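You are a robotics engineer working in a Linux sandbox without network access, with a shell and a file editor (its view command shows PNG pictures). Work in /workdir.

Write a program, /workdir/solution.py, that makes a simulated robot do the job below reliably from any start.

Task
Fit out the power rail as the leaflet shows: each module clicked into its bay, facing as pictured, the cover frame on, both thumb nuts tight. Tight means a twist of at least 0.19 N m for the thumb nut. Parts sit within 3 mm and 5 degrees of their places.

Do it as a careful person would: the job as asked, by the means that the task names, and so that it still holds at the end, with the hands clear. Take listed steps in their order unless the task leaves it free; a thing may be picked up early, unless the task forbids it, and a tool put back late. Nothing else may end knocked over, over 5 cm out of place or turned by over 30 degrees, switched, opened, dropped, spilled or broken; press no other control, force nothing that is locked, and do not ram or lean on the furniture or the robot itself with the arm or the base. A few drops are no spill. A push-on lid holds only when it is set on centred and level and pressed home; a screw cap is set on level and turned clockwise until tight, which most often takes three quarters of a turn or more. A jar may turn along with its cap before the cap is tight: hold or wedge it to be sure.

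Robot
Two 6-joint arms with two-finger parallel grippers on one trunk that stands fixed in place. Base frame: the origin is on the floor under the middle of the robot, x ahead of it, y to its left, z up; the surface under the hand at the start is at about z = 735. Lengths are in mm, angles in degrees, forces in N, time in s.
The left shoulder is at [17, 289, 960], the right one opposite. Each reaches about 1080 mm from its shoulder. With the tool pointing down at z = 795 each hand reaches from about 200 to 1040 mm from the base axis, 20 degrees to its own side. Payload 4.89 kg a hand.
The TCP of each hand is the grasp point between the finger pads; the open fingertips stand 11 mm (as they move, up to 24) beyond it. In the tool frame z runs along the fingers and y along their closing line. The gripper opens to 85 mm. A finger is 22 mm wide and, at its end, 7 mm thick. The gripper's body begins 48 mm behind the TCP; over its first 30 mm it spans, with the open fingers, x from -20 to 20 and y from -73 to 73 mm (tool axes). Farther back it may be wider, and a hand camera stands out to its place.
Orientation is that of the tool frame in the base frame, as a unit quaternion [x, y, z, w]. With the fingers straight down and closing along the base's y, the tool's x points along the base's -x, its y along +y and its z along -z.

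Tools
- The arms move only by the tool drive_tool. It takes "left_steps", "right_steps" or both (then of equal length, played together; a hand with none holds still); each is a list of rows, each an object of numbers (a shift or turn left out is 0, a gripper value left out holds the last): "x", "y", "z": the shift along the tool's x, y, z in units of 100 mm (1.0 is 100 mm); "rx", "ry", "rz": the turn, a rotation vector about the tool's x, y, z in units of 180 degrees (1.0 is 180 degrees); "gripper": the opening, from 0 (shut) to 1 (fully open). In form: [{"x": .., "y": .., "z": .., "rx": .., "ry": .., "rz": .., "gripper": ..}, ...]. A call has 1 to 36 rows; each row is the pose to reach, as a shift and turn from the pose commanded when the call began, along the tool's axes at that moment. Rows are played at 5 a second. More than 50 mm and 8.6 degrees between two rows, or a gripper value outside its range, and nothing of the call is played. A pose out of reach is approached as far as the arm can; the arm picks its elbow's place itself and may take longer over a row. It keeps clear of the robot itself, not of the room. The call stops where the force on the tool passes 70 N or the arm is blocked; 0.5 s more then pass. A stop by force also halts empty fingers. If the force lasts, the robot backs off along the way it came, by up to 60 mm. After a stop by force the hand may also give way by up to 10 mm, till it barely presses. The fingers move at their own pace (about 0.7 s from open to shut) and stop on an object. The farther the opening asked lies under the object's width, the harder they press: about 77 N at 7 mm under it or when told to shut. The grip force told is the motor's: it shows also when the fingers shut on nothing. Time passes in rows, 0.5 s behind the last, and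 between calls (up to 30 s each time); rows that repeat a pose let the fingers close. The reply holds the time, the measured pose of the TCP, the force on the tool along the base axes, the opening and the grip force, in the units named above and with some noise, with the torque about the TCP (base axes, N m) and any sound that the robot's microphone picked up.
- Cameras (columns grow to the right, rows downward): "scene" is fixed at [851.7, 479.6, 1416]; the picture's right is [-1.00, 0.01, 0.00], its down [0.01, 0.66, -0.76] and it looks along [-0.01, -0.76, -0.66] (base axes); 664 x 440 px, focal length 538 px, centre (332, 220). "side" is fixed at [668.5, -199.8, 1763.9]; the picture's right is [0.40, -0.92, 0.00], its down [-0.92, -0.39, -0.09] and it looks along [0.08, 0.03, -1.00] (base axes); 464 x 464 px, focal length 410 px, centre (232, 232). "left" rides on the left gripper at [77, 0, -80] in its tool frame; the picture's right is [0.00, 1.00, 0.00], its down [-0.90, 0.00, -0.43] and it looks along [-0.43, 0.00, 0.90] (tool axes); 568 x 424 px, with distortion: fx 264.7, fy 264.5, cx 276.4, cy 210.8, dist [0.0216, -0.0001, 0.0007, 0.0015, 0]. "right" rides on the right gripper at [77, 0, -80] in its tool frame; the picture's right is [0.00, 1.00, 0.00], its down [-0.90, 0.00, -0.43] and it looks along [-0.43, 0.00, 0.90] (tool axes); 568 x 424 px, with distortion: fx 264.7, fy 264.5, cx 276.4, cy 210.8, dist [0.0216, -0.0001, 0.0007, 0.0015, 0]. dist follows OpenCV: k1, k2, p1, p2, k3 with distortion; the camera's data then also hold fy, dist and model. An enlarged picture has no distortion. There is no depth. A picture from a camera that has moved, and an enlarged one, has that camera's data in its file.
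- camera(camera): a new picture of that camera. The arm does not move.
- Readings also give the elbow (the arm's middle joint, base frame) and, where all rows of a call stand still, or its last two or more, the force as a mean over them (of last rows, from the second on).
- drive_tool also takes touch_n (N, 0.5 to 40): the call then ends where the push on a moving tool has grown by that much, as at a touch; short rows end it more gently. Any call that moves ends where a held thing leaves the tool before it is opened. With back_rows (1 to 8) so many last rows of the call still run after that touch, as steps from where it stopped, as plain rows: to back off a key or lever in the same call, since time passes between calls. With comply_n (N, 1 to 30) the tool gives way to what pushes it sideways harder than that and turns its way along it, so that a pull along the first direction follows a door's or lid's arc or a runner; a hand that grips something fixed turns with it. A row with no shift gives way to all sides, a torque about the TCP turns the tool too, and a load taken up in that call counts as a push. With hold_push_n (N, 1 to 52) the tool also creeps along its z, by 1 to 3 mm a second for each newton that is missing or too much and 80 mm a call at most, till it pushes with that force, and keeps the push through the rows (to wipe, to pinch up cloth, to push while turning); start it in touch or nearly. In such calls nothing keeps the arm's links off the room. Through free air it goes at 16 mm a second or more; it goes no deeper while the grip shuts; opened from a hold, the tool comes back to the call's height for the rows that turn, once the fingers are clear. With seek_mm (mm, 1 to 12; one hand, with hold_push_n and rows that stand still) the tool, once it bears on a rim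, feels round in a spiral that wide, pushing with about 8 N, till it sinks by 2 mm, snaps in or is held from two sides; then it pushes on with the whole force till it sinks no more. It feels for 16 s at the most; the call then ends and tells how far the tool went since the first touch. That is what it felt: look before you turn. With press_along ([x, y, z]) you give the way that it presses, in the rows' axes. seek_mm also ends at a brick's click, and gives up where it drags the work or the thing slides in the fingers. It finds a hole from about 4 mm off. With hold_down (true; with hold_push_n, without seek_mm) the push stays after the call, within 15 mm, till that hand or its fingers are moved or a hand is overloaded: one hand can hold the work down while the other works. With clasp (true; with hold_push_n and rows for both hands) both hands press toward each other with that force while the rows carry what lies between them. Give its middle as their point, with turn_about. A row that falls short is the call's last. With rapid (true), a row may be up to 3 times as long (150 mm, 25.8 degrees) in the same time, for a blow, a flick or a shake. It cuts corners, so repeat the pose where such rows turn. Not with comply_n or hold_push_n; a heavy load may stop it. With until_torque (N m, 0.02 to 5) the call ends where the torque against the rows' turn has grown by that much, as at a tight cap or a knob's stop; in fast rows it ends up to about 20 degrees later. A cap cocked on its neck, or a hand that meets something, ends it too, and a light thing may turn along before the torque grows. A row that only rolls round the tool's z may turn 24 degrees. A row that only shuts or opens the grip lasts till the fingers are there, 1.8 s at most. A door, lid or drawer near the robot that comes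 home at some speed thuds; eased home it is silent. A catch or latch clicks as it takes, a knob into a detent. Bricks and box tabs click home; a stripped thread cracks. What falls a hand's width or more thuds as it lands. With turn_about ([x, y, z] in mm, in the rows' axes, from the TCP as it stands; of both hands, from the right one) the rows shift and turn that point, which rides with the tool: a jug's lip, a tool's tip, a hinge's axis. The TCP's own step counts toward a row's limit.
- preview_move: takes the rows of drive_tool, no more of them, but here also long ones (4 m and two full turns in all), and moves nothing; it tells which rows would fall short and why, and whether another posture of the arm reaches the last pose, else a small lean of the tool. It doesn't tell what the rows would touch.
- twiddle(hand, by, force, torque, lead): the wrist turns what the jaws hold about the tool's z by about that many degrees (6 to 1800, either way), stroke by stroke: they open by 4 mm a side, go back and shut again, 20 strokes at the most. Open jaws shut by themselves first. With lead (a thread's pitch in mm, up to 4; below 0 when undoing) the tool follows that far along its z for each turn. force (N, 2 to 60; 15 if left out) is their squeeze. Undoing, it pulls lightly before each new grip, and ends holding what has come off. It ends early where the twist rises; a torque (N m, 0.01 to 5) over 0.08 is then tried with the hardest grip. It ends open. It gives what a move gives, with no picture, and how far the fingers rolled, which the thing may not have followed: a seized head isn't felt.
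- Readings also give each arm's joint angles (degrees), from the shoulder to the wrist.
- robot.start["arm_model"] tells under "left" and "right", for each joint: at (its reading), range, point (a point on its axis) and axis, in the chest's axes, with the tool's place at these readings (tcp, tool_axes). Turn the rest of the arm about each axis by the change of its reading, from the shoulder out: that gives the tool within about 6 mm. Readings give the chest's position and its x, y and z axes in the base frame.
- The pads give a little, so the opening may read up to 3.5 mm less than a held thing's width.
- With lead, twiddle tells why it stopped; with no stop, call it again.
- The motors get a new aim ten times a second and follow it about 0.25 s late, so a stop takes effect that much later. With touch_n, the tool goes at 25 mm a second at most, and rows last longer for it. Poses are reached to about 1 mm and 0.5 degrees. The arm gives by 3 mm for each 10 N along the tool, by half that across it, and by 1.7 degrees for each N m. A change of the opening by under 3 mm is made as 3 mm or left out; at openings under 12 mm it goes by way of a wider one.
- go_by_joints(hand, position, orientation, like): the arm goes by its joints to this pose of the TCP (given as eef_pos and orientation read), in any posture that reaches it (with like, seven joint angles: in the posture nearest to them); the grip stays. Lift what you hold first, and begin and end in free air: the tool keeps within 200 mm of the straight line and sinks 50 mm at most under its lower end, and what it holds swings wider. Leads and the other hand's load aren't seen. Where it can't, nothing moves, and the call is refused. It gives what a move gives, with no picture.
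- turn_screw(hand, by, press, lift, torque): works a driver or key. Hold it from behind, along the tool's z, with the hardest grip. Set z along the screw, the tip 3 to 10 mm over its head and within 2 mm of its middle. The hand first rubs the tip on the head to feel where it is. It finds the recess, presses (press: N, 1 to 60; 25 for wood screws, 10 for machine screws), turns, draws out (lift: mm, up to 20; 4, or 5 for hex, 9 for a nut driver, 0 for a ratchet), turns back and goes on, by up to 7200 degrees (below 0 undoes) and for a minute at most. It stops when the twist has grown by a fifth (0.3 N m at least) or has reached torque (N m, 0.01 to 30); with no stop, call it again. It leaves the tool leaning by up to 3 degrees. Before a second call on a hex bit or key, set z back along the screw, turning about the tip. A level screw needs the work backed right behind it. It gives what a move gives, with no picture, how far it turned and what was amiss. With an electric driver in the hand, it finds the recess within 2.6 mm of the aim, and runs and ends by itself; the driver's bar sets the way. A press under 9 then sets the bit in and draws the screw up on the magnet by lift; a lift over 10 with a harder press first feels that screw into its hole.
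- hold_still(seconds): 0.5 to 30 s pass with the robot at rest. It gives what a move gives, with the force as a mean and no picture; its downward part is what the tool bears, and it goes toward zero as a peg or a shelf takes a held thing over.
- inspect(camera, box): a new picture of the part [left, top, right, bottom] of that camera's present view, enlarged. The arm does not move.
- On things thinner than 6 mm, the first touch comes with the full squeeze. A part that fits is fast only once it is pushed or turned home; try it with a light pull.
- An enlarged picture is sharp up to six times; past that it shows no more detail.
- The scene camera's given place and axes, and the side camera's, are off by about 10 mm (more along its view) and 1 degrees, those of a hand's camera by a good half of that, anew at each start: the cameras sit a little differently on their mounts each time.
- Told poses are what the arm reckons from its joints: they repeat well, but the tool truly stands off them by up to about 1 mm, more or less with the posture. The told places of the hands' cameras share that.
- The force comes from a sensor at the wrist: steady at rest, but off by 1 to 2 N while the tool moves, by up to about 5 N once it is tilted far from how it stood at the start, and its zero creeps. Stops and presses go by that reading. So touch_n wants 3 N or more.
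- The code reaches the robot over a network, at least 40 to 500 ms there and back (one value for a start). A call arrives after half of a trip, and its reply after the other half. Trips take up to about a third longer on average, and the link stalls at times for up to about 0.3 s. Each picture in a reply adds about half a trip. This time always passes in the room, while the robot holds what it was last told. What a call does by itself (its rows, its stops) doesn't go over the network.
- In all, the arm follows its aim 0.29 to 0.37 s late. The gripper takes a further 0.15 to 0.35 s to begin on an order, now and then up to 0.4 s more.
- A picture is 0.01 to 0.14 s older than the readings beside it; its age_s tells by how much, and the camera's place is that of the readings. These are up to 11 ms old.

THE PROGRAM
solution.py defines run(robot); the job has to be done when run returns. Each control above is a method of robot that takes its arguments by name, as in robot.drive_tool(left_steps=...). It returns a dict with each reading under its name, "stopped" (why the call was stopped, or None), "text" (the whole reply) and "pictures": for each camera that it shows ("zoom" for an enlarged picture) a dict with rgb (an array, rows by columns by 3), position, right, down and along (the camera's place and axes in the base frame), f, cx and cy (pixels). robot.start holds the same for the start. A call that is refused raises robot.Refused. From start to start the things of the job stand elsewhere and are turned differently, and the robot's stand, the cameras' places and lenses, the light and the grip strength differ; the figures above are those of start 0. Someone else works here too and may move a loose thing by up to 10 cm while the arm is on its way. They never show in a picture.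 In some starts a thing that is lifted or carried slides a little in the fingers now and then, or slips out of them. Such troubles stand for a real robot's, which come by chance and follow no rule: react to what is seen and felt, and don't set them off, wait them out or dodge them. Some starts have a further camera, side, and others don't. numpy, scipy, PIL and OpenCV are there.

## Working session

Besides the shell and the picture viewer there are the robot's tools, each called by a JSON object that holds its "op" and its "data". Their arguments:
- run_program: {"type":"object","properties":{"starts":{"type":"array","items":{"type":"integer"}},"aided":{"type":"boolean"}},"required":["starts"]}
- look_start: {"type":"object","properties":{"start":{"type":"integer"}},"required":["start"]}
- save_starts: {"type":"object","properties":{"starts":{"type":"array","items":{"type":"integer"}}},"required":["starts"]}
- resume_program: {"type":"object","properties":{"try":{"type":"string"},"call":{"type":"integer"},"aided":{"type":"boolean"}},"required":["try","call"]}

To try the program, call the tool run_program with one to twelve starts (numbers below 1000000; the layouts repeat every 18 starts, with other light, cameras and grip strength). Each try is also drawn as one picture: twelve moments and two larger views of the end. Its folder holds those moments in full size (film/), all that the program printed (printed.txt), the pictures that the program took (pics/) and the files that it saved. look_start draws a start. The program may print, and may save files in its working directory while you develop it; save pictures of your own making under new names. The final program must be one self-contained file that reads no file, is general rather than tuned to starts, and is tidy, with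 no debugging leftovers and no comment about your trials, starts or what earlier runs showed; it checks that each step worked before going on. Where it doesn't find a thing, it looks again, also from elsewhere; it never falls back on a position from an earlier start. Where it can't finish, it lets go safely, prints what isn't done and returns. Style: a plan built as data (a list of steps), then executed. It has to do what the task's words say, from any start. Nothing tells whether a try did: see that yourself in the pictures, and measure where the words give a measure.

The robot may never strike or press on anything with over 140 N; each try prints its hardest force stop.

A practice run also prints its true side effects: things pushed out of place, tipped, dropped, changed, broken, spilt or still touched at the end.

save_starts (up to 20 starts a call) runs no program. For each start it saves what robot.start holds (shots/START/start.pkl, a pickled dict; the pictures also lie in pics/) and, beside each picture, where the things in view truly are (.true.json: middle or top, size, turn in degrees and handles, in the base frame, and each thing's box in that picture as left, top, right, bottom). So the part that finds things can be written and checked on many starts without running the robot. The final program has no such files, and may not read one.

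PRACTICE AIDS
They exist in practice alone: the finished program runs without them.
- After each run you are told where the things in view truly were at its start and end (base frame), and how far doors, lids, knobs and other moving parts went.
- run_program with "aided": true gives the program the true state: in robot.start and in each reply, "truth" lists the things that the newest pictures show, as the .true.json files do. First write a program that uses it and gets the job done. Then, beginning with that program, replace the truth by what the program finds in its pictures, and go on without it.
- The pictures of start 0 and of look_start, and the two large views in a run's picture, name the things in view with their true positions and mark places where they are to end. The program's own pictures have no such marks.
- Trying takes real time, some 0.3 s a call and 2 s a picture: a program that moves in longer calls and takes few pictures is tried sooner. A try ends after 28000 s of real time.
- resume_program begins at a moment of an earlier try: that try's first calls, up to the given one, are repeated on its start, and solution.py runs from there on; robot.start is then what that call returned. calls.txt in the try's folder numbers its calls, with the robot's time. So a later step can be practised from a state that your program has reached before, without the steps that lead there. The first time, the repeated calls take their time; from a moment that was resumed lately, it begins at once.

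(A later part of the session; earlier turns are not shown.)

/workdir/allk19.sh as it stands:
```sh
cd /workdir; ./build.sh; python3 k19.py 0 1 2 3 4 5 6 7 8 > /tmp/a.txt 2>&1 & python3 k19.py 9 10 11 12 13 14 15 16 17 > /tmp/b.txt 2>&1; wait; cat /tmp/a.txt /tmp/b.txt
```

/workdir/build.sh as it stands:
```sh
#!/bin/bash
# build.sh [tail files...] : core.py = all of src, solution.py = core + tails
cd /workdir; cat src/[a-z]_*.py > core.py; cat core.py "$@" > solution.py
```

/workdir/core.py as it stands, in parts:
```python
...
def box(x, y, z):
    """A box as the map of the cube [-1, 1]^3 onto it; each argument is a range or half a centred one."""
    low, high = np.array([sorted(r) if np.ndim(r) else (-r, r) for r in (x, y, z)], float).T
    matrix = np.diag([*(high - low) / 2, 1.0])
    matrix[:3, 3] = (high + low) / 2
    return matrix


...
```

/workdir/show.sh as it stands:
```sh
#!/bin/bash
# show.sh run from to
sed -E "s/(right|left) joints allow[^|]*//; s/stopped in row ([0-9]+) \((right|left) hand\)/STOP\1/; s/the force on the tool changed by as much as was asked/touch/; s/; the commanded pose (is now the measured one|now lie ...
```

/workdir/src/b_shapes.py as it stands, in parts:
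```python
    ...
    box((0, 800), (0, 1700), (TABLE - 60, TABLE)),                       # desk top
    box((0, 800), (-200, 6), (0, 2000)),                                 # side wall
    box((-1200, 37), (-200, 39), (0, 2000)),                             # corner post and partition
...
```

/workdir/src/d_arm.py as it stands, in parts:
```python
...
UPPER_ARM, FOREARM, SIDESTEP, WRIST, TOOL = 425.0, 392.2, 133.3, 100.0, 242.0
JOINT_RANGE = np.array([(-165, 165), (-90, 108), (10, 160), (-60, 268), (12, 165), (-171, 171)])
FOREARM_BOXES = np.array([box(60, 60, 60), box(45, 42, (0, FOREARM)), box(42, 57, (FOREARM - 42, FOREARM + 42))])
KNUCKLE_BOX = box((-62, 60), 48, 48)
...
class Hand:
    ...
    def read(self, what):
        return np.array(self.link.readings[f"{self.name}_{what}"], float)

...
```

View /workdir/start0/pics/000_scene.png

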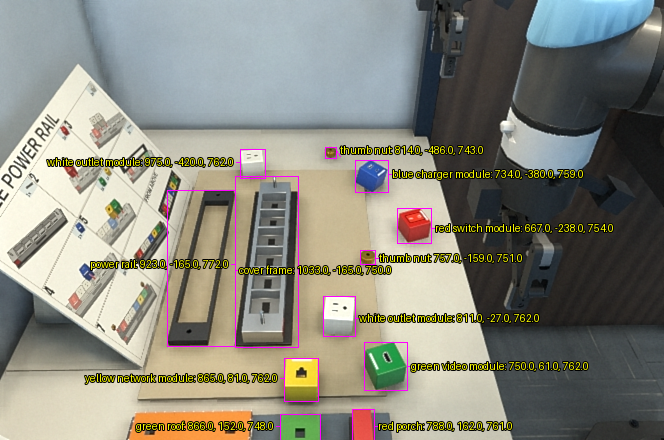

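```bash
cd /workdir && python3 - <<'E'
import re
p='src/d_arm.py'; s=open(p).read()
s=s.replace("FOREARM_BOXES = np.array([box(60, 60, 60), box(45, 42, (0, FOREARM)), box(42, 57, (FOREARM - 42, FOREARM + 42))])",
"FOREARM_BOXES = np.array([box(60, 60, 60), box(45, 42, (0, FOREARM)), box(45, 68, (FOREARM - 105, FOREARM + 45))])")
open(p,'w').write(s)
p='src/b_shapes.py'; s=open(p).read()
s=s.replace("box((0, 800), (-200, 6), (0, 2000)), ","box((0, 800), (-200, 1), (0, 2000)), ")
open(p,'w').write(s)
E
time bash allk19.sh; cat runs/010_start0/printed.txt | head -40
```

```text
0 16s (whi r0.5/0/0) rail [-40. -15.] 12 r0.9/0/0 w58 red r0.7/0/0 whi r0.7/0/0 (whi r3.7/7/7) whi r0.7/0/0 (blu r1.1/10/7) blu r0.7/0/0 (yel l2.4/0/0) yel r0.7/0/0 gre r0.7/0/0 (fra r7.2/15/15) fra r0.5/0/0 nut r0.2/0/0 (nut r5.2/30/30) nut r0.2/0/0 back r0.9/0/0 0
1 11s rail [ -5. -45.] 6 r0.0/0/0 w58 red r1.2/0/0 whi r2.0/0/0 (whi r3.1/19/30) whi r0.7/0/0 (blu r3.5/22/22) blu r0.7/0/0 yel r0.7/0/0 gre r1.4/13/0 (fra r6.4/15/15) fra r0.5/0/0 nut r1.2/0/0 nut r2.5/15/15 back r0.0/0/0 0
2 14s rail [-40. -15.] 12 r0.9/0/0 w58 red r0.7/0/0 (whi r1.3/8/8) whi r0.7/0/0 (whi r1.6/8/7) whi r0.7/0/0 (blu r4.2/30/30) blu r0.7/0/0 yel r1.2/11/0 (gre r0.9/7/7) gre r0.7/0/0 (fra r8.1/15/15) fra r0.5/0/0 nut r0.2/0/0 (nut r5.7/30/30) nut r0.2/0/0 back r0.9/0/0 0
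3 13s (red r0.9/0/0) rail [-40. -45.] 0 r0.0/0/0 w58 red r0.7/0/0 whi r1.4/14/0 whi r0.7/0/0 (blu r1.3/14/7) blu r0.7/0/0 yel r0.7/0/0 gre r0.7/0/0 (fra r5.7/15/15) fra r0.5/0/0 nut r0.2/0/0 (nut r5.5/30/30) nut r0.2/0/0 back r0.0/0/0 0
4 10s rail [ -5. -15.] 9 r0.0/0/0 w58 red r0.7/0/0 whi r0.7/0/0 (whi r2.8/22/22) whi r0.7/0/0 blu r0.7/0/0 yel r1.4/13/0 (gre r4.9/38/38) gre r0.7/0/0 (fra r6.3/15/15) fra r0.5/0/0 nut r0.2/0/0 nut r1.2/7/7 back r0.0/0/0 0
5 11s (whi r0.6/0/0) (blu r0.6/0/0) (gre r0.5/0/0) rail [-85. -45.] 3 r1.7/15/15 w58 (red r3.0/23/22) red r0.7/0/0 whi r0.7/0/0 whi r1.5/0/0 blu r0.7/0/0 yel r0.7/0/0 gre r0.7/0/0 (fra r6.9/22/22) fra r0.5/0/0 nut r0.2/0/0 nut r0.2/0/0 back r1.7/15/15 0
6 10s (blu r1.3/7/7) rail [-40. -15.] 12 r0.9/0/0 w58 red r0.7/0/0 whi r1.3/11/0 (whi r9.6/19/30) whi r0.7/0/0 blu r0.7/0/0 yel r0.7/0/0 gre r0.7/0/0 (fra r7.4/15/15) fra r0.5/0/0 nut r2.2/15/15 nut r0.2/0/0 back r0.9/0/0 0
7 11s rail [-25. -30.] 12 r0.9/0/0 w58 red r0.7/0/0 (whi l7.0/38/38) whi r0.7/0/0 (whi r2.4/8/8) whi r0.7/0/0 blu r0.7/0/0 yel r0.7/0/0 gre r1.4/13/0 (fra r7.7/15/15) fra r0.5/0/0 nut r0.5/0/0 nut r0.2/0/0 back r0.9/0/0 0
8 11s (red r0.5/0/0) rail [-50.  15.] 12 r0.9/0/0 w58 red r0.7/0/0 (whi r7.5/45/45) whi r0.7/0/0 whi r0.7/0/0 (blu r10.2/30/30) blu r0.7/0/0 yel r0.7/0/0 gre r0.7/0/0 (fra r10.7/30/30) fra r0.5/0/0 nut l1.7/0/0 nut r0.2/0/0 back r0.9/0/0 0
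9 11s rail [ -5. -30.] 9 r0.0/0/0 w58 red r0.7/0/0 whi r0.7/0/0 (whi r2.8/22/22) whi r0.7/0/0 (blu r5.7/39/45) blu r0.7/0/0 yel r1.2/10/0 gre r0.7/0/0 (fra r6.7/15/15) fra r0.5/0/0 nut r1.6/8/8 nut r0.2/0/0 back r0.0/0/0 0
10 11s rail [-25. -15.] 9 r0.0/0/0 w58 (red r2.8/18/30) red r0.7/0/0 whi r1.5/15/0 whi r0.7/0/0 blu r0.7/0/0 yel r1.1/9/0 gre r0.7/0/0 (fra r7.0/15/15) fra r0.5/0/0 (nut r6.3/38/38) nut r0.2/0/0 nut r2.2/15/15 back r0.0/0/0 0
11 9s rail [-25. -15.] 3 r0.0/0/0 w58 red r1.5/13/0 whi r0.8/0/0 whi r0.7/0/0 (blu r1.1/8/7) blu r0.7/0/0 yel r0.7/0/0 gre r0.7/0/0 (fra r6.2/15/15) fra r0.5/0/0 nut r1.1/0/0 nut r1.2/8/8 back r0.0/0/0 0
12 14s rail [-30.   0.] 12 r0.9/0/0 w58 (red r3.8/17/30) red r1.1/0/0 whi r1.5/0/0 whi r0.7/0/0 (blu r2.6/15/15) blu r0.7/0/0 yel r0.7/0/0 gre r0.7/0/0 (fra r6.0/15/15) fra r0.5/0/0 nut r1.2/0/0 (nut r4.5/22/22) nut r0.2/0/0 back r0.9/0/0 0
13 15s rail [-35. -30.] 3 r0.0/0/0 w58 red r1.3/13/0 whi r1.3/12/0 (whi r1.8/13/15) whi r0.7/0/0 (blu r4.2/32/38) blu r0.7/0/0 yel r0.7/0/0 gre r0.7/0/0 (fra r5.9/15/15) fra r0.5/0/0 (nut l3.5/8/8) nut r0.2/0/0 nut r2.2/15/15 back r0.0/0/0 0
14 10s rail [-45.   0.] 12 r0.9/0/0 w58 (red r2.4/18/22) red r0.7/0/0 (whi l6.9/30/30) whi r0.7/0/0 whi r0.7/0/0 (blu r11.0/38/38) blu r0.7/0/0 yel r1.5/15/0 gre r0.7/0/0 (fra r7.2/15/15) fra r0.5/0/0 nut l2.7/8/7 nut r0.2/0/0 back r0.9/0/0 0
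15 8s rail [0. 0.] -6 l0.0/0/0 w58 red l0.7/0/0 whi l0.9/0/0 (whi l4.8/38/38) whi l0.7/0/0 blu l0.7/0/0 yel l1.3/12/0 gre l0.7/0/0 fra l0.5/0/0 nut l0.2/0/0 nut l0.2/0/0 back l0.0/0/0 0
16 16s rail [-35. -60.] 0 r0.9/0/0 w58 red r0.9/0/0 (whi r1.9/8/8) whi r0.7/0/0 whi r0.7/0/0 (blu r10.5/30/30) blu r0.7/0/0 yel r0.7/0/0 (gre r6.2/38/38) gre r0.7/0/0 (fra r7.2/15/15) fra r0.5/0/0 nut r1.3/0/0 (nut r7.2/30/60) nut r0.2/0/0 back r0.9/0/0 0
17 12s rail [-40. -15.] 12 r0.9/0/0 w58 red r0.7/0/0 (whi l4.1/15/15) whi r0.7/0/0 (whi r3.6/30/30) whi r0.7/0/0 (blu r5.7/30/30) blu r0.7/0/0 yel r0.7/0/0 gre r0.7/0/0 (fra r10.6/38/38) fra r0.5/0/0 nut r2.2/15/15 nut r2.2/15/15 back r0.9/0/0 0
click in the second white outlet module: something is under the white part
click in the second white outlet module: the right hand was stopped as it rose
click in the second white outlet module: the fingers didn't close on the white part
click in the blue charger module: the blue module didn't click home
put on the cover frame: the rail part is no longer where it was
put on the cover frame: the frame doesn't lie on the rail
put on the cover frame: no frame part is in sight
put on the cover frame: no frame part is in sight
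put on the cover frame: no frame part is in sight
Not done: put on the cover frame; tighten the first thumb nut; tighten the second thumb nut; put the rail back; take the hands away
real	1m47.502s
user	3m27.029s
sys	0m0.223s
```

```bash
cd /workdir && grep -n "=====\|RETRY" runs/010_start0/dev.txt | cut -c1-200
```

```text
1:[0 0s] ===== find the rail and the parts
13:[42 106s] ===== bring the rail within reach
29:[83 202s] ===== click in the red switch module
44:[113 257s] ===== click in the first white outlet module
59:[140 311s] ===== click in the second white outlet module
69:[164 363s] release RETRY the right hand was stopped as it rose
82:[193 424s] take RETRY the fingers didn't close on the white part
108:[248 536s] ===== click in the blue charger module
160:[378 816s] ===== click in the yellow network module
185:[436 943s] ===== click in the green video module
200:[467 1002s] ===== put on the cover frame
215:[503 1086s] track RETRY the rail part is no longer where it was
```

```bash
cd /workdir && ./show.sh 010_start0 248 378 230
```

```text
[248 536s] standing 0.1 sh 0.93 white at [ 879. -156.5 774.2] err [-0. 0.5 0.2] yaw -77.9/-78.0 tilt 0.4/0
[248 536s] ===== click in the blue charger module
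[252 547s] examine blue at [ 734.5 -379.6 759.3] err [0.5 0.4 0.3] yaw -125.3/-125.0 tilt 11.9/12
[255 556s] track blue at [ 734.2 -379.9 759.2] err [0.2 0.1 0.2] yaw -125.2/-125.0 tilt 11.9/12 sh 1.00
[257 563s] r {'touch_n': 10} -> [731.9, -378.4, 772.6] F [0.8, 0.4, 0.0] M [-0.05, 0.13, 0.0] w 56.4 | hardest press of base, trunk or arm so far: 74 N
[261 570s] take blue right lean 10 cost 0 w 43.9/44 j [ -6. 39. 99. 146. 96. 120.]
[263 572s] check_hold blue at [ 723.3 -371.8 838.7] err [ 0.3 -0.8 -0.3] yaw -125.3/-125.0 tilt 11.9/12 sh 0.99 w 43.9
[265 577s] check_hold blue at [ 713.3 -343.8 833.6] err [ 0.3 0.2 -0.4] yaw 0.0/0.0 tilt 0.2/0 sh 0.99 w 43.9
[267 584s] r {'touch_n': 4} -> [711.5, -343.7, 768.4] F [-0.7, 0.1, 0.5] M [-0.01, -0.13, 0.0] w 43.9 STOP23: touch | hardest press of base, trunk or arm so far: 74 N | stopped in row 23 (right hand): the force on the tool changed
[269 588s] release ok
[273 596s] examine blue at [ 712.4 -343.7 753.9] err [ 0.4 0.3 -0.1] yaw 0.4/0.0 tilt 0.0/0
[275 600s] track blue at [ 712.6 -343.8 753.9] err [ 0.6 0.2 -0.1] yaw 0.2/0.0 tilt 0.0/0 sh 1.00
[277 606s] r {'touch_n': 10} -> [713.2, -343.3, 779.5] F [-0.1, -0.1, -0.3] M [0.01, -0.01, 0.01] w 56.4 | hardest press of base, trunk or arm so far: 74 N
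[281 613s] take blue right lean 0 cost 0.2 w 43.9/44 j [ -5. 38. 96. 134. 90. -6.]
[283 615s] check_hold blue at [ 713. -343.8 833.4] err [ 1. 0.2 -0.6] yaw 0.4/0.0 tilt 0.3/0 sh 0.98 w 43.9
[285 619s] check_hold blue at [ 888.6 -203.5 833.2] err [ 0.6 -0.5 -0.8] yaw -77.8/-78.0 tilt 0.4/1 sh 0.99 w 43.9
[285 619s] track rail at [ 884.4 -179.7 772.2] err [0.4 0.3 0.2] yaw -77.9/-78.0 tilt 0.4/0 sh 0.93
[287 624s] r {'touch_n': 6} -> [889.1, -203.4, 824.8] F [-0.3, -0.1, -0.2] M [-0.01, -0.05, 0.0] w 43.9 | hardest press of base, trunk or arm so far: 74 N
[291 628s] check_hold blue at [ 889.5 -203.9 799.2] err [ 0.5 -0.9 0.2] yaw -78.1/-78.0 tilt 2.5/1 sh 0.95 w 43.9
[291 628s] track rail at [ 884.3 -179.7 772.1] err [0.3 0.3 0.1] yaw -77.9/-78.0 tilt 0.6/0 sh 0.88
[295 633s] check_hold blue at [ 889.6 -203.1 800.6] err [ 0.6 -1.1 1.6] yaw -78.1/-78.0 tilt 1.8/1 sh 0.93 w 43.9
[295 633s] track rail at [ 884.6 -179.8 772.2] err [0.6 0.2 0.2] yaw -77.9/-78.0 tilt 0.6/0 sh 0.90
[299 638s] check_hold blue at [ 889.6 -202.9 799.5] err [ 0.6 -0.9 1.5] yaw -78.0/-78.0 tilt 2.4/3 sh 0.89 w 43.9
[299 638s] track rail at [ 884.5 -179.6 772.2] err [0.5 0.4 0.2] yaw -77.9/-78.0 tilt 0.7/0 sh 0.89
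[303 643s] check_hold blue at [ 888.7 -201.4 797.6] err [0.7 0.6 0.6] yaw -77.6/-78.0 tilt 11.9/6 sh 0.83 w 43.9
[303 643s] track rail at [ 884.4 -179.7 772.2] err [0.4 0.3 0.2] yaw -77.9/-78.0 tilt 0.7/0 sh 0.86
[305 647s] r {'touch_n': 6} -> [891.2, -211.4, 822.9] F [0.3, -0.8, 0.1] M [-0.21, 0, 0.02] w 43.9 | hardest press of base, trunk or arm so far: 74 N
[309 654s] r {'touch_n': 4} -> [891.2, -211.6, 811.8] F [0.1, -1.1, 0.6] M [-0.12, -0.06, -0.01] w 43.9 STOP8: touch | hardest press of base, trunk or arm so far: 74 N | stopped in row 8 (right hand): the force on the tool changed
[310 657s] r {'hold_push_n': 50, } -> [892, -214.1, 805.6] F [-9.5, -7.8, 49.0] M [0.52, 0.73, 0.06] w 43.9 | hardest press of base, trunk or arm so far: 74 N
[312 662s] release ok
[347 734s] survey 
 rail at [ 884.6 -179.5 772.4] err [0.6 0.5 0.4] yaw -77.9/-78.0 tilt 0.6/0
 frame at [1033.7 -164.5 750.3] err [0.7 0.5 0.3] yaw 90.0/-90.0 tilt 0.0/0
 yellow at [865.7 81.5 762.1] err [0.7 0.5 0.1] yaw -0.8/-1.0 tilt 0.0/0
 green at [750.5 61.4 762.2] err [0.5 0.4 0.2] yaw 108.0/108.0 tilt 0.0/0
 blue at [ 889.9 -204.4 783.6] err [-0.1 0.6 0.6] yaw -77.7/-78.0 tilt 30.1/30
 nut at [ 813.4 -482.5 745.6] err [-0.6 3.5 2.6] yaw 94.7/-24.0 tilt 103.8/0
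 nut at [ 757.5 -158.5 751.1] err [0.5 0.5 0.1] yaw -99.4/2.0 tilt 0.0/0
[351 762s] examine blue at [ 889.8 -204.5 783.2] err [-0.2 0.5 0.2] yaw -77.8/-78.0 tilt 30.6/30
[353 769s] track blue at [ 890.3 -204.3 783.1] err [0.3 0.7 0.1] yaw -78.0/-78.0 tilt 30.6/30 sh 1.00
[355 774s] r {'touch_n': 10} -> [893.1, -216.8, 804.7] F [0.2, -0.7, 0.7] M [0.01, -0.05, -0.01] w 56.4 | hardest press of base, trunk or arm so far: 74 N
[359 781s] take blue right lean 31 cost 0.2 w 43.9/44 j [-4. 64. 43. 98. 61. 72.]
[361 783s] check_hold blue at [ 891.2 -204.7 842.8] err [ 0.2 0.3 -0.2] yaw -78.0/-78.0 tilt 30.6/31 sh 1.00 w 43.9
[363 786s] check_hold blue at [ 888.8 -202.7 834.5] err [0.8 0.3 0.5] yaw -77.8/-78.0 tilt 0.8/1 sh 1.00 w 43.9
[363 786s] track rail at [ 884.7 -179.2 772.4] err [0.7 0.8 0.4] yaw -77.9/-78.0 tilt 0.6/0 sh 0.91
[365 790s] r {'touch_n': 6} -> [889.7, -202.6, 824.1] F [-0.4, -0.2, -0.4] M [0.01, -0.06, 0.0] w 43.9 | hardest press of base, trunk or arm so far: 74 N
[369 795s] check_hold blue at [ 889.5 -202.8 799.3] err [ 0.5 -0.8 0.3] yaw -77.8/-78.0 tilt 1.0/1 sh 0.82 w 43.9
[369 795s] track rail at [ 884.9 -179.3 772.3] err [0.9 0.7 0.3] yaw -77.9/-78.0 tilt 0.7/0 sh 0.88
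[373 802s] r {'touch_n': 4} -> [889.5, -203.3, 816.9] F [-1.1, -1, 0.4] M [-0.17, -0.05, -0.01] w 43.9 STOP6: touch | hardest press of base, trunk or arm so far: 74 N | stopped in row 6 (right hand): the force on the tool changed 
[374 808s] r {'hold_push_n': 20, 'seek_mm': 2.5} -> [889.4, -203.7, 802.5] F [0.8, 0.1, 1.5] M [-0.14, 0.14, 0.09] w 43.9 STOP12: it sank and bears again, or is held from two sides | the right tool went since the first touch: [-0.
[375 812s] r {'hold_push_n': 50, } -> [890, -203.3, 798.7] F [-10, -2, 48.5] M [-0.22, 0.75, -0.03] w 43.9 snap | hardest press of base, trunk or arm so far: 74 N
[377 816s] release ok
[378 816s] standing 0.2 sh 0.95 blue at [ 889.9 -202.7 774.3] err [-0.1 0.3 0.3] yaw -77.9/-78.0 tilt 0.7/0
[378 816s] ===== click in the yellow network module
```

```bash
cd /workdir && grep -n "=====\|RETRY" runs/010_start4/dev.txt | cut -c1-200; grep -n "=====\|RETRY" runs/010_start5/dev.txt | cut -c1-200;  cat runs/010_start{4,5,8,15,16}/printed.txt
```

```text
1:[0 0s] ===== find the rail and the parts
13:[41 93s] ===== bring the rail within reach
21:[59 134s] ===== click in the red switch module
37:[90 189s] ===== click in the first white outlet module
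59:[133 261s] ===== click in the second white outlet module
82:[182 350s] ===== click in the blue charger module
97:[212 402s] ===== click in the yellow network module
112:[242 460s] ===== click in the green video module
165:[361 688s] ===== put on the cover frame
180:[399 764s] track RETRY the rail part is no longer where it was
206:[517 1029s] survey RETRY the rail is not in sight
1:[0 0s] ===== find the rail and the parts
13:[42 119s] ===== bring the rail within reach
45:[121 331s] ===== click in the red switch module
68:[172 450s] ===== click in the first white outlet module
90:[215 538s] ===== click in the second white outlet module
111:[257 624s] ===== click in the blue charger module
134:[302 721s] ===== click in the yellow network module
150:[333 798s] ===== click in the green video module
151:[337 808s] examine RETRY the green part is no longer where it was
175:[389 927s] ===== put on the cover frame
207:[471 1128s] ===== tighten the first thumb nut
232:[540 1298s] examine RETRY the nut part is no longer where it was
click in the green video module: the green module didn't click home
put on the cover frame: the rail part is no longer where it was
put on the cover frame: the frame doesn't lie on the rail
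put on the cover frame: no frame part is in sight
put on the cover frame: the rail is not in sight
put on the cover frame: no frame part is in sight
Not done: put on the cover frame; tighten the first thumb nut; tighten the second thumb nut; put the rail back; take the hands away
click in the green video module: the green part is no longer where it was
put on the cover frame: the right hand was stopped as it rose
tighten the first thumb nut: the nut isn't tight
tighten the first thumb nut: the nut part is no longer where it was
tighten the first thumb nut: the nut part met something over its seat
tighten the first thumb nut: the nut part met something over its seat
tighten the first thumb nut: the right hand was stopped as it rose
Not done: tighten the first thumb nut; tighten the second thumb nut; put the rail back; take the hands away
click in the first white outlet module: the rail part is no longer where it was
tighten the first thumb nut: the nut isn't tight
tighten the first thumb nut: the nut part met something over its seat
tighten the first thumb nut: the nut part met something over its seat
tighten the first thumb nut: the nut part met something over its seat
tighten the first thumb nut: the nut part met something over its seat
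Not done: tighten the first thumb nut; tighten the second thumb nut; put the rail back; take the hands away
click in the green video module: the left hand was stopped as it rose
click in the green video module: the left hand was stopped on its way: stopped in row 5 (left hand): the held thing left the tool; the commanded pose is now the measured one
put on the cover frame: the frame doesn't lie on the rail
put on the cover frame: the rail is not in sight
put on the cover frame: the rail is not in sight
put on the cover frame: the rail is not in sight
put on the cover frame: the rail is not in sight
Not done: put on the cover frame; tighten the first thumb nut; tighten the second thumb nut; put the rail back; take the hands away
click in the blue charger module: the right hand was stopped as it rose
click in the blue charger module: the right hand was stopped on its way: stopped in row 13 (right hand): the held thing left the tool; the commanded pose is now the measured one
click in the blue charger module: no blue part is in sight
click in the blue charger module: the right hand was stopped on its way: stopped in row 11 (right hand): the held thing left the tool; the commanded pose is now the measured one
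click in the yellow network module: the rail part is no longer where it was
put on the cover frame: something is under the frame part
put on the cover frame: the frame doesn't lie on the rail
put on the cover frame: the rail is not in sight
put on the cover frame: the rail is not in sight
put on the cover frame: no frame part is in sight
Not done: put on the cover frame; tighten the first thumb nut; tighten the second thumb nut; put the rail back; take the hands away
```

```bash
cd /workdir && ./show.sh 010_start5 389 545 230
```

```text
[389 927s] standing -0.6 sh 0.95 green at [838.2 -33.8 774.5] err [ 0.2 -0.8 0.5] yaw 89.8/90.0 tilt 0.6/0
[389 927s] ===== put on the cover frame
[395 946s] examine frame at [1033.7 -165.4 750.2] err [-0.3 -0.4 0.2] yaw 90.0/-90.0 tilt 0.0/0
[397 952s] track frame at [1033.5 -165.3 750.1] err [-0.5 -0.3 0.1] yaw 90.2/-90.0 tilt 0.1/0 sh 0.94
[399 960s] r {'touch_n': 10} -> [1020.2, -325.5, 771.0] F [-1.1, -0.9, 0.4] M [0.11, -0.15, 0.07] w 45.2 
[403 967s] take frame right lean 23 cost 1.2 w 32.8/32.5 j [ -3. 72. 39. 133. 89. -2.]
[404 969s] r {} -> [1020.7, -324.9, 840.0] F [-1.3, 0, 0.8] M [-0.01, -0.12, 0.01] w 0.0 STOP4: the held thing left the tool | stopped in row 4 (right hand): the held thing left the tool
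[420 998s] survey 
 rail at [ 837.1 -153.4 772.3] err [0.1 0.6 0.3] yaw 89.6/90.0 tilt 0.6/0
 frame at [1034.1 -165.5 750. ] err [ 0.1 -0.5 0. ] yaw 89.9/-90.0 tilt 0.0/0
 nut at [648.6 44.4 743. ] err [ 0.6 0.4 -0. ] yaw 119.0/-135.0 tilt 0.0/0
 nut at [ 897.9 -381.8 751. ] err [-0.1 0.2 -0. ] yaw -27.0/165.0 tilt 0.0/0
[426 1025s] examine frame at [1033.9 -165.8 750. ] err [-0.1 -0.8 -0. ] yaw 89.9/-90.0 tilt 0.0/0
[428 1032s] track frame at [1034.3 -165.8 749.9] err [ 0.3 -0.8 -0.1] yaw 89.9/-90.0 tilt 0.1/0 sh 0.94
[430 1039s] r {'touch_n': 10} -> [1020.7, -325.7, 770.7] F [-0.7, 0, 0.5] M [-0.02, -0.06, 0.02] w 44.8 
[434 1046s] take frame right lean 22 cost 1.2 w 32.8/32.5 j [ -2. 72. 39. 133. 89. -2.]
[436 1049s] check_hold frame at [1035.8 -165.9 823.6] err [ 1.8 0.1 -0.4] yaw 89.7/-90.0 tilt 0.5/0 sh 0.96 w 32.8
[438 1053s] check_hold frame at [ 698.9 -184.8 821.5] err [ 0.9 0.2 -0.5] yaw 90.4/-90.0 tilt 0.2/0 sh 0.99 w 32.8
[440 1061s] r {'touch_n': 4} -> [686.2, -343.4, 762.9] F [-0.5, -0.3, 0.3] M [-0.15, -0.14, 0.04] w 32.8 STOP23: touch | stopped in row 23 (right hand): the force on the tool changed by as much as was asked
[442 1066s] release ok
[446 1075s] examine frame at [ 700. -183.8 742. ] err [-0. 0.2 0. ] yaw 89.8/-90.0 tilt 0.0/0
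[448 1083s] track frame at [ 699.8 -183.6 742. ] err [-0.2 0.4 0. ] yaw 89.8/-90.0 tilt 0.1/0 sh 0.97
[450 1090s] r {'touch_n': 10} -> [700.3, -108.5, 757.1] F [0.1, 0, -0.8] M [-0.01, 0, 0.01] w 70.0 
[454 1098s] take frame right lean 0 cost 0 w 58.0/58 j [ 15. 46. 85. 131. 90. 105.]
[456 1100s] check_hold frame at [ 700. -183.5 820.8] err [ 0. -0.5 -0.2] yaw 90.0/-90.0 tilt 0.3/0 sh 0.97 w 58.0
[458 1104s] check_hold frame at [ 836.3 -154.6 822.5] err [ 0.3 -0.6 -0.5] yaw 89.5/-91.0 tilt 0.5/1 sh 0.88 w 58.0
[458 1104s] track rail at [ 836.8 -153.9 772.4] err [-0.2 0.1 0.4] yaw 89.7/90.0 tilt 0.6/0 sh 0.84
[460 1108s] r {'touch_n': 6} -> [837.1, -78.1, 828.1] F [-0.2, 0, -2.1] M [0.06, -0.05, 0.0] w 58.0 
[464 1113s] check_hold frame at [ 836.5 -153.4 813.1] err [-0.5 -0.4 0.1] yaw 89.5/-91.0 tilt 0.6/1 sh 0.87 w 58.0
[464 1113s] track rail at [ 837. -154.5 772.5] err [-0. -0.5 0.5] yaw 89.7/90.0 tilt 0.6/0 sh 0.96
[468 1124s] r {'touch_n': 4} -> [837.7, -79, 798.7] F [-0.2, -0.3, -1.7] M [0.12, -0.04, 0.0] w 58.0 STOP15: touch | stopped in row 15 (right hand): the force on the tool changed by as much as was asked
[470 1128s] release ok
[471 1128s] standing 0.0 sh 0.89 frame at [ 836.9 -154.4 782.5] err [-0.1 -0.4 0.5] yaw 89.7/-91.0 tilt 0.6/0
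[471 1128s] ===== tighten the first thumb nut
[475 1139s] examine nut at [ 897.6 -382.4 750.9] err [-0.4 -0.4 -0.1] yaw -30.5/165.0 tilt 0.0/0
[477 1145s] track nut at [ 897.7 -382.5 750.9] err [-0.3 -0.5 -0.1] yaw -30.4/165.0 tilt 0.0/0 sh 0.88
[479 1152s] r {'touch_n': 10} -> [897.4, -382.1, 770.2] F [-0.1, -0.5, -0.3] M [0.05, -0.03, 0.01] w 37.6 
[483 1160s] take nut right lean 0 cost 0 w 24.8/25 j [ -6. 60. 54. 114. 90. 24.]
[485 1162s] check_hold nut at [ 898.4 -383.1 822.2] err [ 1.4 -1.1 -0.8] yaw -30.3/165.0 tilt 2.3/0 sh 0.90 w 24.8
[487 1168s] check_hold nut at [ 835.9 -314.5 824.3] err [-0.1 1.5 -0.7] yaw 89.3/-76.0 tilt 0.7/2 sh 0.89 w 24.4
[487 1168s] track rail at [ 837.2 -153.5 772.5] err [0.2 0.5 0.5] yaw 89.4/90.0 tilt 0.6/0 sh 0.78
[489 1173s] r {'touch_n': 6} -> [834.7, -314.7, 834.2] F [0, -0.3, -1.5] M [0.04, -0.01, 0.0] w 24.4 
[493 1178s] check_hold nut at [ 834.9 -314.6 815.2] err [ 0.9 0.4 -0.8] yaw 89.3/-76.0 tilt 1.1/2 sh 0.86 w 24.4
[493 1178s] track rail at [ 837.9 -153.8 772.6] err [0.9 0.2 0.6] yaw 89.2/90.0 tilt 0.5/0 sh 0.76
[497 1187s] r {'touch_n': 4} -> [835.4, -314.5, 820.6] F [2.2, 0.8, -2.6] M [0.15, 0.11, -0.02] w 24.4 STOP7: touch | stopped in row 7 (right hand): the force on the tool changed by as much as was asked
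[499 1191s] release ok
[501 1197s] r {'touch_n': 8} -> [835, -313.9, 821.4] F [0.3, -0.6, -1.0] M [0.06, 0.03, 0.01] w 37.2 
[506 1208s] r {'until_torque': 0.12} -> [835.7, -313.6, 821.1] F [-0.2, -0.1, 1.4] M [0.04, -0.1, -0.03] w 24.8 
[507 1211s] r {'until_torque': 0.12} -> [835.4, -313.9, 819.9] F [-0.5, -0.9, -1.4] M [0.11, -0.09, -0.01] w 30.4 STOP7: the held thing left the tool | stopped in row 7 (right hand): the held thing left the tool
[512 1222s] r {'seconds': 0.5} -> [835.5, -313.6, 821.8] F [0, 0.7, -1.2] M [-0.1, 0.02, -0.01] w 25.6 
[513 1230s] r {'until_torque': 0.28} -> [835.5, -313.7, 821.6] F [-0.6, -0.3, -1.2] M [0.01, -0.12, 0.02] w 25.6 
[514 1239s] r {'until_torque': 0.28} -> [835.4, -313.8, 821.5] F [-0.3, -0.1, -1.6] M [-0.01, -0.05, 0.01] w 25.6 
[515 1242s] r {'until_torque': 0.28} -> [835.4, -313.8, 821.5] F [0, -0.5, -1.3] M [0.05, -0.03, 0.0] w 25.6 
[516 1243s] r {'seconds': 0.5} -> [835.4, -313.8, 821.5] F [0, -0.1, -1.3] M [-0.01, -0.02, 0.0] w 25.6 
[535 1280s] survey 
 rail at [ 837. -153.6 772.9] err [0. 0.4 0.9] yaw 89.5/89.0 tilt 0.5/0
 nut at [648. 43.8 743. ] err [-0. -0.2 -0. ] yaw -179.7/-135.0 tilt 0.0/0
 nut at [668.9 39.7 773.5] err [20.9 -4.3 30.5] yaw 8.5/-135.0 tilt 177.2/0
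[540 1298s] examine RETRY the nut part is no longer where it was
```

```bash
cd /workdir && ./show.sh 010_start8 0 2000 230 | grep -A40 "tighten the first" | head -60
```

```text
[411 904s] ===== tighten the first thumb nut
[415 914s] examine nut at [855.4 65.9 750.9] err [-0.6 -0.1 -0.1] yaw 46.8/131.0 tilt 0.0/0
[418 925s] track nut at [855.6 65.6 750.9] err [-0.4 -0.4 -0.1] yaw 46.7/131.0 tilt 0.0/0 sh 0.96
[420 932s] l {'touch_n': 10} -> [855.6, 66, 771.0] F [0.3, 0.6, 0.7] M [-0.09, 0.05, -0.01] w 37.1 
[424 938s] take nut left lean 0 cost 0 w 25.6/25 j [ 15. 66. 42. 108. 90. -89.]
[426 940s] check_hold nut at [855.7 66.1 823.2] err [-0.3 0.1 0.2] yaw 46.2/131.0 tilt 1.5/0 sh 0.84 w 25.6
[428 943s] check_hold nut at [852.7 8.8 821.6] err [-0.3 -1.2 -1.4] yaw 69.9/155.0 tilt 0.6/2 sh 0.86 w 25.6
[428 943s] track rail at [ 880.1 -149.5 772.3] err [ 0.1 -1.5 0.3] yaw -80.0/-80.0 tilt 0.6/0 sh 0.85
[430 947s] l {'touch_n': 6} -> [852, 11, 835.6] F [-0.2, 0.9, 0.1] M [-0.14, -0.01, -0.02] w 25.6 
[434 952s] check_hold nut at [852.1 9.1 814.8] err [ 0.1 -0.9 -0.2] yaw 70.0/155.0 tilt 1.1/2 sh 0.86 w 25.6
[434 952s] track rail at [ 880. -149.5 772.1] err [-0. -1.5 0.1] yaw -80.0/-80.0 tilt 0.7/0 sh 0.87
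[438 957s] check_hold nut at [852.2 8.9 814.1] err [ 0.2 -0.1 0.1] yaw 69.8/155.0 tilt 0.5/3 sh 0.86 w 25.6
[438 957s] track rail at [ 880.3 -149.5 772. ] err [ 0.3 -1.5 -0. ] yaw -79.9/-80.0 tilt 0.7/0 sh 0.89
[442 963s] l {'touch_n': 4} -> [851.6, 10.4, 829.1] F [-0.3, 1.1, 0.6] M [-0.11, 0.02, 0.0] w 25.6 STOP5: touch | stopped in row 5 (left hand): the force on the tool changed by as much as was asked
[443 966s] l {'hold_push_n': 9, 'seek_mm': 2.5} -> [851.7, 11, 822.9] F [0.5, 1.3, 1.1] M [-0.16, 0.04, -0.02] w 25.3 STOP10: it sank and bears again, or is held from two sides | the left tool went since the first touch: [0.1, 0.1
[445 970s] release ok
[449 984s] r {'touch_n': 8} -> [852.4, 7.7, 820.3] F [-0.7, -0.1, -0.2] M [0.02, -0.1, -0.01] w 36.8 
[454 994s] r {'until_torque': 0.12} -> [850.6, 9.1, 819.6] F [-1.2, 0.7, -0.3] M [0.17, -0.06, -0.02] w 25.0 STOP7: the held thing left the tool | stopped in row 7 (right hand): the held thing left the tool
[458 1002s] r {'seconds': 0.5} -> [851.6, 8.5, 819.9] F [-2.6, -0.1, 0.0] M [0.06, 0.04, -0.03] w 25.3 
[459 1010s] r {'until_torque': 0.28} -> [851.1, 9.2, 819.8] F [-5.9, 2, 0.3] M [0.07, -0.05, -0.01] w 25.3 
[460 1018s] r {'until_torque': 0.28} -> [851.6, 10, 819.4] F [-3.8, 7.7, -0.2] M [0.21, 0.07, 0.0] w 25.3 
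[461 1021s] r {'until_torque': 0.28} -> [852, 10, 819.4] F [-4.8, 11.4, -0.4] M [0.27, 0.03, 0.01] w 25.3 
[462 1022s] r {'seconds': 0.5} -> [852, 9.9, 819.4] F [-4, 11.5, -0.3] M [0.23, 0.05, 0.01] w 25.3 
[496 1089s] survey 
 rail at [ 880.8 -148.9 772.6] err [-0.2 0.1 0.6] yaw -79.9/-80.0 tilt 0.6/0
 nut at [708.9 -93.5 743. ] err [-0.1 0.5 -0. ] yaw 108.9/-136.0 tilt 0.0/0
[501 1133s] examine nut at [708.5 -93.6 743. ] err [-0.5 0.4 -0. ] yaw 47.6/-136.0 tilt 0.0/0
[503 1139s] track nut at [708. -93.8 743. ] err [-1. 0.2 -0. ] yaw 47.7/-136.0 tilt 0.0/0 sh 0.72
[505 1145s] r {'touch_n': 10} -> [708.2, -93.6, 763.3] F [-0.2, -0.6, 0.1] M [0.11, -0.03, -0.02] w 37.1 
[509 1152s] take nut right lean 0 cost 0 w 25.6/25 j [ 16. 47. 82. 129. 90. -31.]
[511 1154s] check_hold nut at [708.2 -93.5 821.7] err [ 0.2 0.5 -0.3] yaw 47.6/-136.0 tilt 3.1/0 sh 0.96 w 25.6
[513 1157s] check_hold nut at [851.7 8.3 823.3] err [-0.3 0.3 0.3] yaw 100.0/-83.0 tilt 1.3/3 sh 0.88 w 25.6
[513 1157s] track rail at [ 880.1 -148.9 772.6] err [-0.9 0.1 0.6] yaw -80.4/-80.0 tilt 0.6/0 sh 0.67
[515 1161s] r {'touch_n': 6} -> [853.4, 7.8, 839.2] F [-0.1, -0.9, 0.4] M [0.17, -0.06, -0.02] w 25.6 STOP2: touch | stopped in row 2 (right hand): the force on the tool changed by as much as was asked
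[518 1170s] r {'touch_n': 5} -> [712.1, -103.8, 763.9] F [-0.4, -0.1, 0.1] M [0.04, -0.06, -0.03] w 25.6 STOP23: touch | stopped in row 23 (right hand): the force on the tool changed by as much as was asked
[520 1175s] release ok
[552 1241s] survey 
 rail at [ 880.7 -148.7 773.1] err [-0.3 0.3 1.1] yaw -80.0/-80.0 tilt 0.6/0
 nut at [ 712.2 -102.1 743.1] err [ 0.2 -0.1 0.1] yaw -8.5/-94.0 tilt 0.0/0
[556 1279s] examine nut at [ 712.1 -102.3 743.1] err [ 0.1 -0.3 0.1] yaw 66.5/-94.0 tilt 0.0/0
[559 1290s] track nut at [ 712.3 -101.8 743.1] err [0.3 0.2 0.1] yaw 66.2/-94.0 tilt 0.0/0 sh 0.88
```

```bash
cd /workdir && grep -l twiddle runs/*/solution.py runs/*/calls.txt; grep -h -i -A3 "twiddle" runs/00[3-8]*/printed.txt | cut -c1-700 | head -40; cat dev_probe.py | head -60
```

```text
runs/006_start1/solution.py
runs/006_start4/solution.py
runs/007_start4/solution.py
runs/006_start1/calls.txt
runs/006_start4/calls.txt
runs/007_start4/calls.txt


def run(robot):
    c=Cell(robot); h=c.hands[0]; D=pose(591,-595); f=open('dev.txt','w')
    def joints(r,z,sw):
        a=z-960; el=math.acos((r*r+a*a-UPPER_ARM**2-FOREARM**2)/(2*UPPER_ARM*FOREARM))
        sh=math.atan2(r,a)-math.atan2(FOREARM*math.sin(el),UPPER_ARM+FOREARM*math.cos(el))
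        sh,el=math.degrees(sh),math.degrees(el)
        return np.array([sw,sh,el,sh+el+lean,90,0.])
    z,lean={0:(1060,0),2:(1130,0),6:(1000,40)}[{-165:0}.get(0,0) if False else KEY(robot)]
    for r in range(480,801,20):
        if lean and r>700: lean=0; z=1060
        j=joints(r,z,-4); j0=h.joints; n=int(abs(j-j0).max()/1.5)+2
        h.drive([h.links(j0+(j-j0)*k/n)[-1] for k in range(1,n+1)]+[h.links(j)[-1]]*2)
        j[0]=-6; h.straight(h.links(j)[-1])
        for n in range(4):
            rep=h.drive([h.links(h.joints+[-0.1*k,0,0,0,0,0])[-1] for k in range(1,31)])
            if rep['stopped']: break
        q=h.joints; L=h.links(q)
        print(r,q.round(2),'w1',carry(inv(D)@L[0],(0,0,FOREARM)).round(1),[l for l in rep['text'].split('\n') if 'leant' in l],file=f,flush=True)
        h.straight(h.links([-4,*q[1:]])[-1])
def KEY(robot):
    t=[t for t in robot.start['truth'] if 'red switch' in t['name']][0]['centre'][0]
    return 0 if t<700 else 2 if t<780 else 6
```

```bash
cd /workdir && grep -n -B8 -A14 "twiddle" runs/007_start4/solution.py | tail -60; cat runs/007_start4/printed.txt | cut -c1-420 | head -70; ls runs/007_start4
```

```text
77-    if not r['stopped']:
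78-        roll(-320,pre=[dict(gripper=36/85)],post=[dict(gripper=23.5/85)])
79-        r=roll(320,lead=1,step=12,until_torque=0.12); tr(a,'right',names=('nut','power rail'))
80-    roll(-90,pre=[dict(gripper=36/85)],post=[dict(gripper=0)])
81-    for i in range(14):
82-        r=roll(5,post=[{}])
83-        if abs(r[h+'_moment'][2])>0.33: break
84-    tr(a,'right',names=('nut','power rail'))
85:    r=a.call('twiddle',hand=h,by=90,force=15,torque=0.3,lead=1); print([l for l in r['text'].split('\n') if not l.startswith(('left','chest'))],a.dt); tr(a,'right',names=('nut','power rail'))
86-    go(a,h,[923,-425,860],a.pose(h)[1]); go(a,h,[923,-265,850],ori(-90),grip=85); go(a,h,[923,-265,777],ori(-90)); a.grip(h,0); go(a,h,[923,-265,797],ori(-90)); print(a.call('hold_still',seconds=1)['text']); tr(a,names=('power rail',))
87-    a.save()
move right [ 923 -425  819] err [ 0.4  0.1 -0.1] 0.5 F [0.2, 0.2, 0.3] w 37.7 stop None t 135.7 real 2.9 [] [-9.3, 61.9, 0.0, 42.7, 104.2, 89.8, -9.2]
roll 138.9 [923.4, -425.0, 818.8] F [0.1, 0.2, 0.3] M [0.04, 0.04, 0.02] w 24.9 5.5 q7 -159.5 None None 8.4
roll 142.5 [923.3, -425.1, 817.9] F [-0.3, 0.1, 0.1] M [0.0, 0.01, 0.02] w 24.9 17.9 q7 160.6 None None 22.3
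   T power rail [923.0, -265.0, 772.0] -90.0 0
   T thumb nut [923.0, -425.0, 799.0] -155.0 0
   T thumb nut [724.0, -479.0, 743.0] -78.0 0
   T power rail leaflet [1189.0, -265.0, 868.0] -90.0 0
roll 148.5 [923.0, -425.0, 818.2] F [0.4, 0.1, -0.1] M [0.0, 0.09, 0.01] w 25.5 18.9 q7 -159.3 None None 16.1
roll 152.5 [923.0, -425.0, 817.5] F [0.2, 0.5, 0.2] M [-0.04, 0.11, 0.03] w 25.5 18.6 q7 160.8 None None 16.2
   T power rail [923.0, -265.0, 772.0] -90.0 0
   T thumb nut [923.0, -425.0, 798.0] -115.0 0
   T thumb nut [724.0, -479.0, 743.0] -78.0 0
   T power rail leaflet [1189.0, -265.0, 868.0] -90.0 0
roll 157.9 [923.1, -424.7, 817.3] F [0.5, -0.1, -0.1] M [-0.02, 0.1, 0.01] w 25.5 18.3 q7 -159.4 None None 13.0
roll 161.5 [922.9, -425.0, 816.5] F [-0.5, 0.2, -0.2] M [0.03, 0.0, 0.04] w 25.2 17.5 q7 160.9 None None 19.1
   T power rail [923.0, -265.0, 772.0] -90.0 0
   T thumb nut [923.0, -425.0, 797.0] -74.0 0
   T thumb nut [724.0, -479.0, 743.0] -78.0 0
   T power rail leaflet [1189.0, -265.0, 868.0] -90.0 0
roll 166.7 [923.0, -424.9, 816.1] F [1.3, 0.3, 0.1] M [-0.02, 0.1, 0.02] w 24.9 5.8 q7 -159.3 None None 11.2
roll 170.5 [923.7, -425.1, 814.8] F [1.4, 0.1, 0.2] M [-0.01, 0.1, -0.18] w 24.9 14.0 q7 -7.9 stopped in row 14 (right hand): the torque grew by the amount asked; the commanded pose is now the measured one None 21.5
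   T power rail [923.0, -265.0, 772.0] -90.0 0
   T thumb nut [923.0, -425.0, 797.0] 162.0 0
   T thumb nut [724.0, -479.0, 743.0] -78.0 0
   T power rail leaflet [1189.0, -265.0, 868.0] -90.0 0
roll 174.1 [923.4, -425.2, 815.0] F [-0.1, 0.1, 0.3] M [0.2, 0.07, 0.0] w 24.9 68.6 q7 -98.4 None None 13.0
roll 175.3 [923.4, -425.2, 814.9] F [-0.2, -0.3, 0.6] M [0.12, 0.01, 0.22] w 24.9 68.5 q7 -93.7 None None 7.0
roll 176.4 [923.4, -425.2, 814.9] F [-0.5, 0.1, -0.1] M [0.1, 0.02, 0.3] w 24.9 69.0 q7 -88.9 None None 6.4
roll 177.6 [923.4, -425.2, 814.8] F [1.1, -0.4, 0.0] M [-0.08, 0.11, 0.38] w 24.4 69.1 q7 -84.2 None None 5.6
   T power rail [923.0, -265.0, 772.0] -90.0 0
   T thumb nut [923.0, -425.0, 797.0] 150.0 0
   T thumb nut [724.0, -479.0, 743.0] -78.0 0
   T power rail leaflet [1189.0, -265.0, 868.0] -90.0 0
['time_s: 190.2', 'right_eef_pos: [923.0, -425.1, 814.3]', 'right_orientation: [-0.516, 0.857, -0.001, 0.0]', 'right_ft_force: [0.6, 0.1, 0.1]', 'right_mean force: [0.61, 0.05, 0.1]', 'right_moment: [-0.01, 0.1, 0.02]', 'right_grip_width: 37.1', 'right_grip_force: 0.0', 'right_joint angles: [-9.2, 61.9, 0.0, 43.5, 105.4, 90.1, -71.4]', 'right_elbow: [431.0, -473.1, 1159.9]', 'fingers rolled: 8.0', 'strokes: 2', 'stop
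   T power rail [923.0, -265.0, 772.0] -90.0 0
   T thumb nut [923.0, -425.0, 797.0] 136.0 0
   T thumb nut [724.0, -479.0, 743.0] -78.0 0
   T power rail leaflet [1189.0, -265.0, 868.0] -90.0 0
move right [ 923 -425  860] err [-0.2  0.  -0.1] 0.0 F [-0.2, 0.2, -0.4] w 37.1 stop None t 192.1 real 2.6 [] [-9.2, 59.8, 0.0, 40.8, 100.6, 90.1, -71.4]
move right [ 923 -265  850] err [-0.2 -0.1  0.2] 0.35 F [0.1, 0.0, -0.1] w 85.3 stop None t 197.2 real 7.1 [] [1.4, 63.3, 0.0, 35.3, 98.4, 90.2, 91.3]
move right [ 923 -265  777] err [ 0.4  0.8 -0.1] 0.24 F [0.3, 0.0, 0.2] w 85.3 stop None t 198.8 real 2.2 [] [1.4, 66.6, 0.0, 39.7, 106.5, 89.8, 91.3]
grip 0 58.0 68.0 [0.9, -0.2, 1.3] None
move right [ 923 -265  797] err [ 1.3 -0.8  0.2] 0.33 F [0.6, -0.1, -20.2] w 58.0 stop None t 203.6 real 8.3 [] [1.3, 65.5, 0.0, 38.8, 104.4, 89.7, 91.1]
time_s: 205.2
left_eef_pos: [560.5, 249.5, 999.9]
left_orientation: [0.0, 1.0, 0.0, 0.0]
left_ft_force: [-0.3, -0.3, -0.3]
left_mean force: [-0.18, -0.31, -0.28]
left_moment: [0.06, -0.03, -0.01]
left_grip_width: 85.3
left_grip_force: 0.2
left_joint angles: [4.1, 6.1, 0.0, 104.9, 111.0, 90.0, 4.1]
left_elbow: [104.0, 410.0, 1383.1]
right_eef_pos: [924.3, -265.8, 797.1]
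right_orientation: [0.707, 0.708, 0.002, -0.002]
right_ft_force: [0.3, -0.2, -20.1]
right_mean force: [0.42, -0.15, -20.28]
right_moment: [0.11, 0.06, 0.01]
right_grip_width: 58.0
right_grip_force: 68.1
right_joint angles: [1.3, 65.5, 0.0, 38.8, 104.4, 89.7, 91.1]
right_elbow: [446.2, -404.0, 1136.1]
chest position: [0.5, -0.1, 959.9]
chest axes: [[1.0, 0.0, -0.0006], [0.0, 1.0, 0.0002], [0.0006, -0.0002, 1.0]]
   T power rail [924.0, -266.0, 792.0] -90.0 0
   T power rail leaflet [1189.0, -265.0, 868.0] -90.0 0
calls.txt
film
film.png
log.pkl
pics
printed.txt
solution.py
```

```bash
cd /workdir && grep "^\['time_s" runs/007_start4/printed.txt runs/006_start*/printed.txt | sed -E "s/'right_(ft_force|mean force|grip_force|elbow)[^']*', //g" | cut -c1-900; grep -A3 "^\['time_s" runs/006_start4/printed.txt | grep "T thumb"
```

```text
runs/007_start4/printed.txt:['time_s: 190.2', 'right_eef_pos: [923.0, -425.1, 814.3]', 'right_orientation: [-0.516, 0.857, -0.001, 0.0]', 'right_moment: [-0.01, 0.1, 0.02]', 'right_grip_width: 37.1', 'right_joint angles: [-9.2, 61.9, 0.0, 43.5, 105.4, 90.1, -71.4]', 'fingers rolled: 8.0', 'strokes: 2', 'stopped: the twist at the wrist rose to the torque asked for'] 41.74245095252991
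runs/006_start1/printed.txt:['time_s: 71.7', 'right_eef_pos: [922.5, -374.8, 821.0]', 'right_orientation: [-0.006, 1.0, -0.001, 0.002]', 'right_moment: [0.03, -0.09, -0.01]', 'right_grip_width: 38.0', 'right_joint angles: [-5.9, 61.5, 0.0, 43.2, 105.0, 90.1, -6.6]', 'fingers rolled: 360.0', 'strokes: 4'] 98.83206701278687
runs/006_start1/printed.txt:['time_s: 102.7', 'right_eef_pos: [922.4, -374.8, 820.1]', 'right_orientation: [-0.007, 1.0, -0.004, 0.003]', 'right_moment: [0.04, -0.06, -0.02]', 'right_grip_width: 38.0', 'right_joint angles: [-5.8, 61.4, 0.0, 43.7, 105.6, 90.3, -6.6]', 'fingers rolled: 360.0', 'strokes: 4'] 113.41617727279663
runs/006_start1/printed.txt:['time_s: 133.6', 'right_eef_pos: [923.1, -374.4, 818.9]', 'right_orientation: [-0.008, 1.0, -0.01, 0.006]', 'right_moment: [0.04, -0.03, 0.0]', 'right_grip_width: 38.0', 'right_joint angles: [-5.6, 61.3, 0.0, 44.1, 106.3, 91.0, -6.6]', 'fingers rolled: 360.0', 'strokes: 4'] 132.69246649742126
runs/006_start4/printed.txt:['time_s: 72.4', 'right_eef_pos: [923.2, -425.1, 821.2]', 'right_orientation: [-0.004, 1.0, 0.003, 0.003]', 'right_moment: [-0.01, 0.04, -0.01]', 'right_grip_width: 37.7', 'right_joint angles: [-9.4, 61.3, 0.0, 43.7, 105.2, 89.6, -9.9]', 'fingers rolled: 360.0', 'strokes: 4'] 104.59553408622742
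runs/006_start4/printed.txt:['time_s: 102.7', 'right_eef_pos: [922.9, -425.3, 821.1]', 'right_orientation: [-0.004, 1.0, 0.007, 0.005]', 'right_moment: [0.04, 0.04, 0.02]', 'right_grip_width: 37.7', 'right_joint angles: [-9.5, 61.1, 0.0, 44.2, 105.7, 89.2, -10.0]', 'fingers rolled: 360.0', 'strokes: 4'] 103.33687734603882
runs/006_start4/printed.txt:['time_s: 134.4', 'right_eef_pos: [923.3, -425.0, 820.6]', 'right_orientation: [-0.003, 1.0, 0.005, 0.006]', 'right_moment: [0.05, 0.04, 0.01]', 'right_grip_width: 37.7', 'right_joint angles: [-9.5, 61.0, 0.0, 44.4, 106.1, 89.2, -9.9]', 'fingers rolled: 360.0', 'strokes: 4'] 128.13431549072266
   T thumb nut [923.0, -425.0, 802.0] 165.0 0
   T thumb nut [724.0, -479.0, 743.0] -78.0 0
   T thumb nut [923.0, -425.0, 801.0] 165.0 0
   T thumb nut [724.0, -479.0, 743.0] -78.0 0
   T thumb nut [923.0, -425.0, 800.0] 165.0 0
   T thumb nut [724.0, -479.0, 743.0] -78.0 0
```

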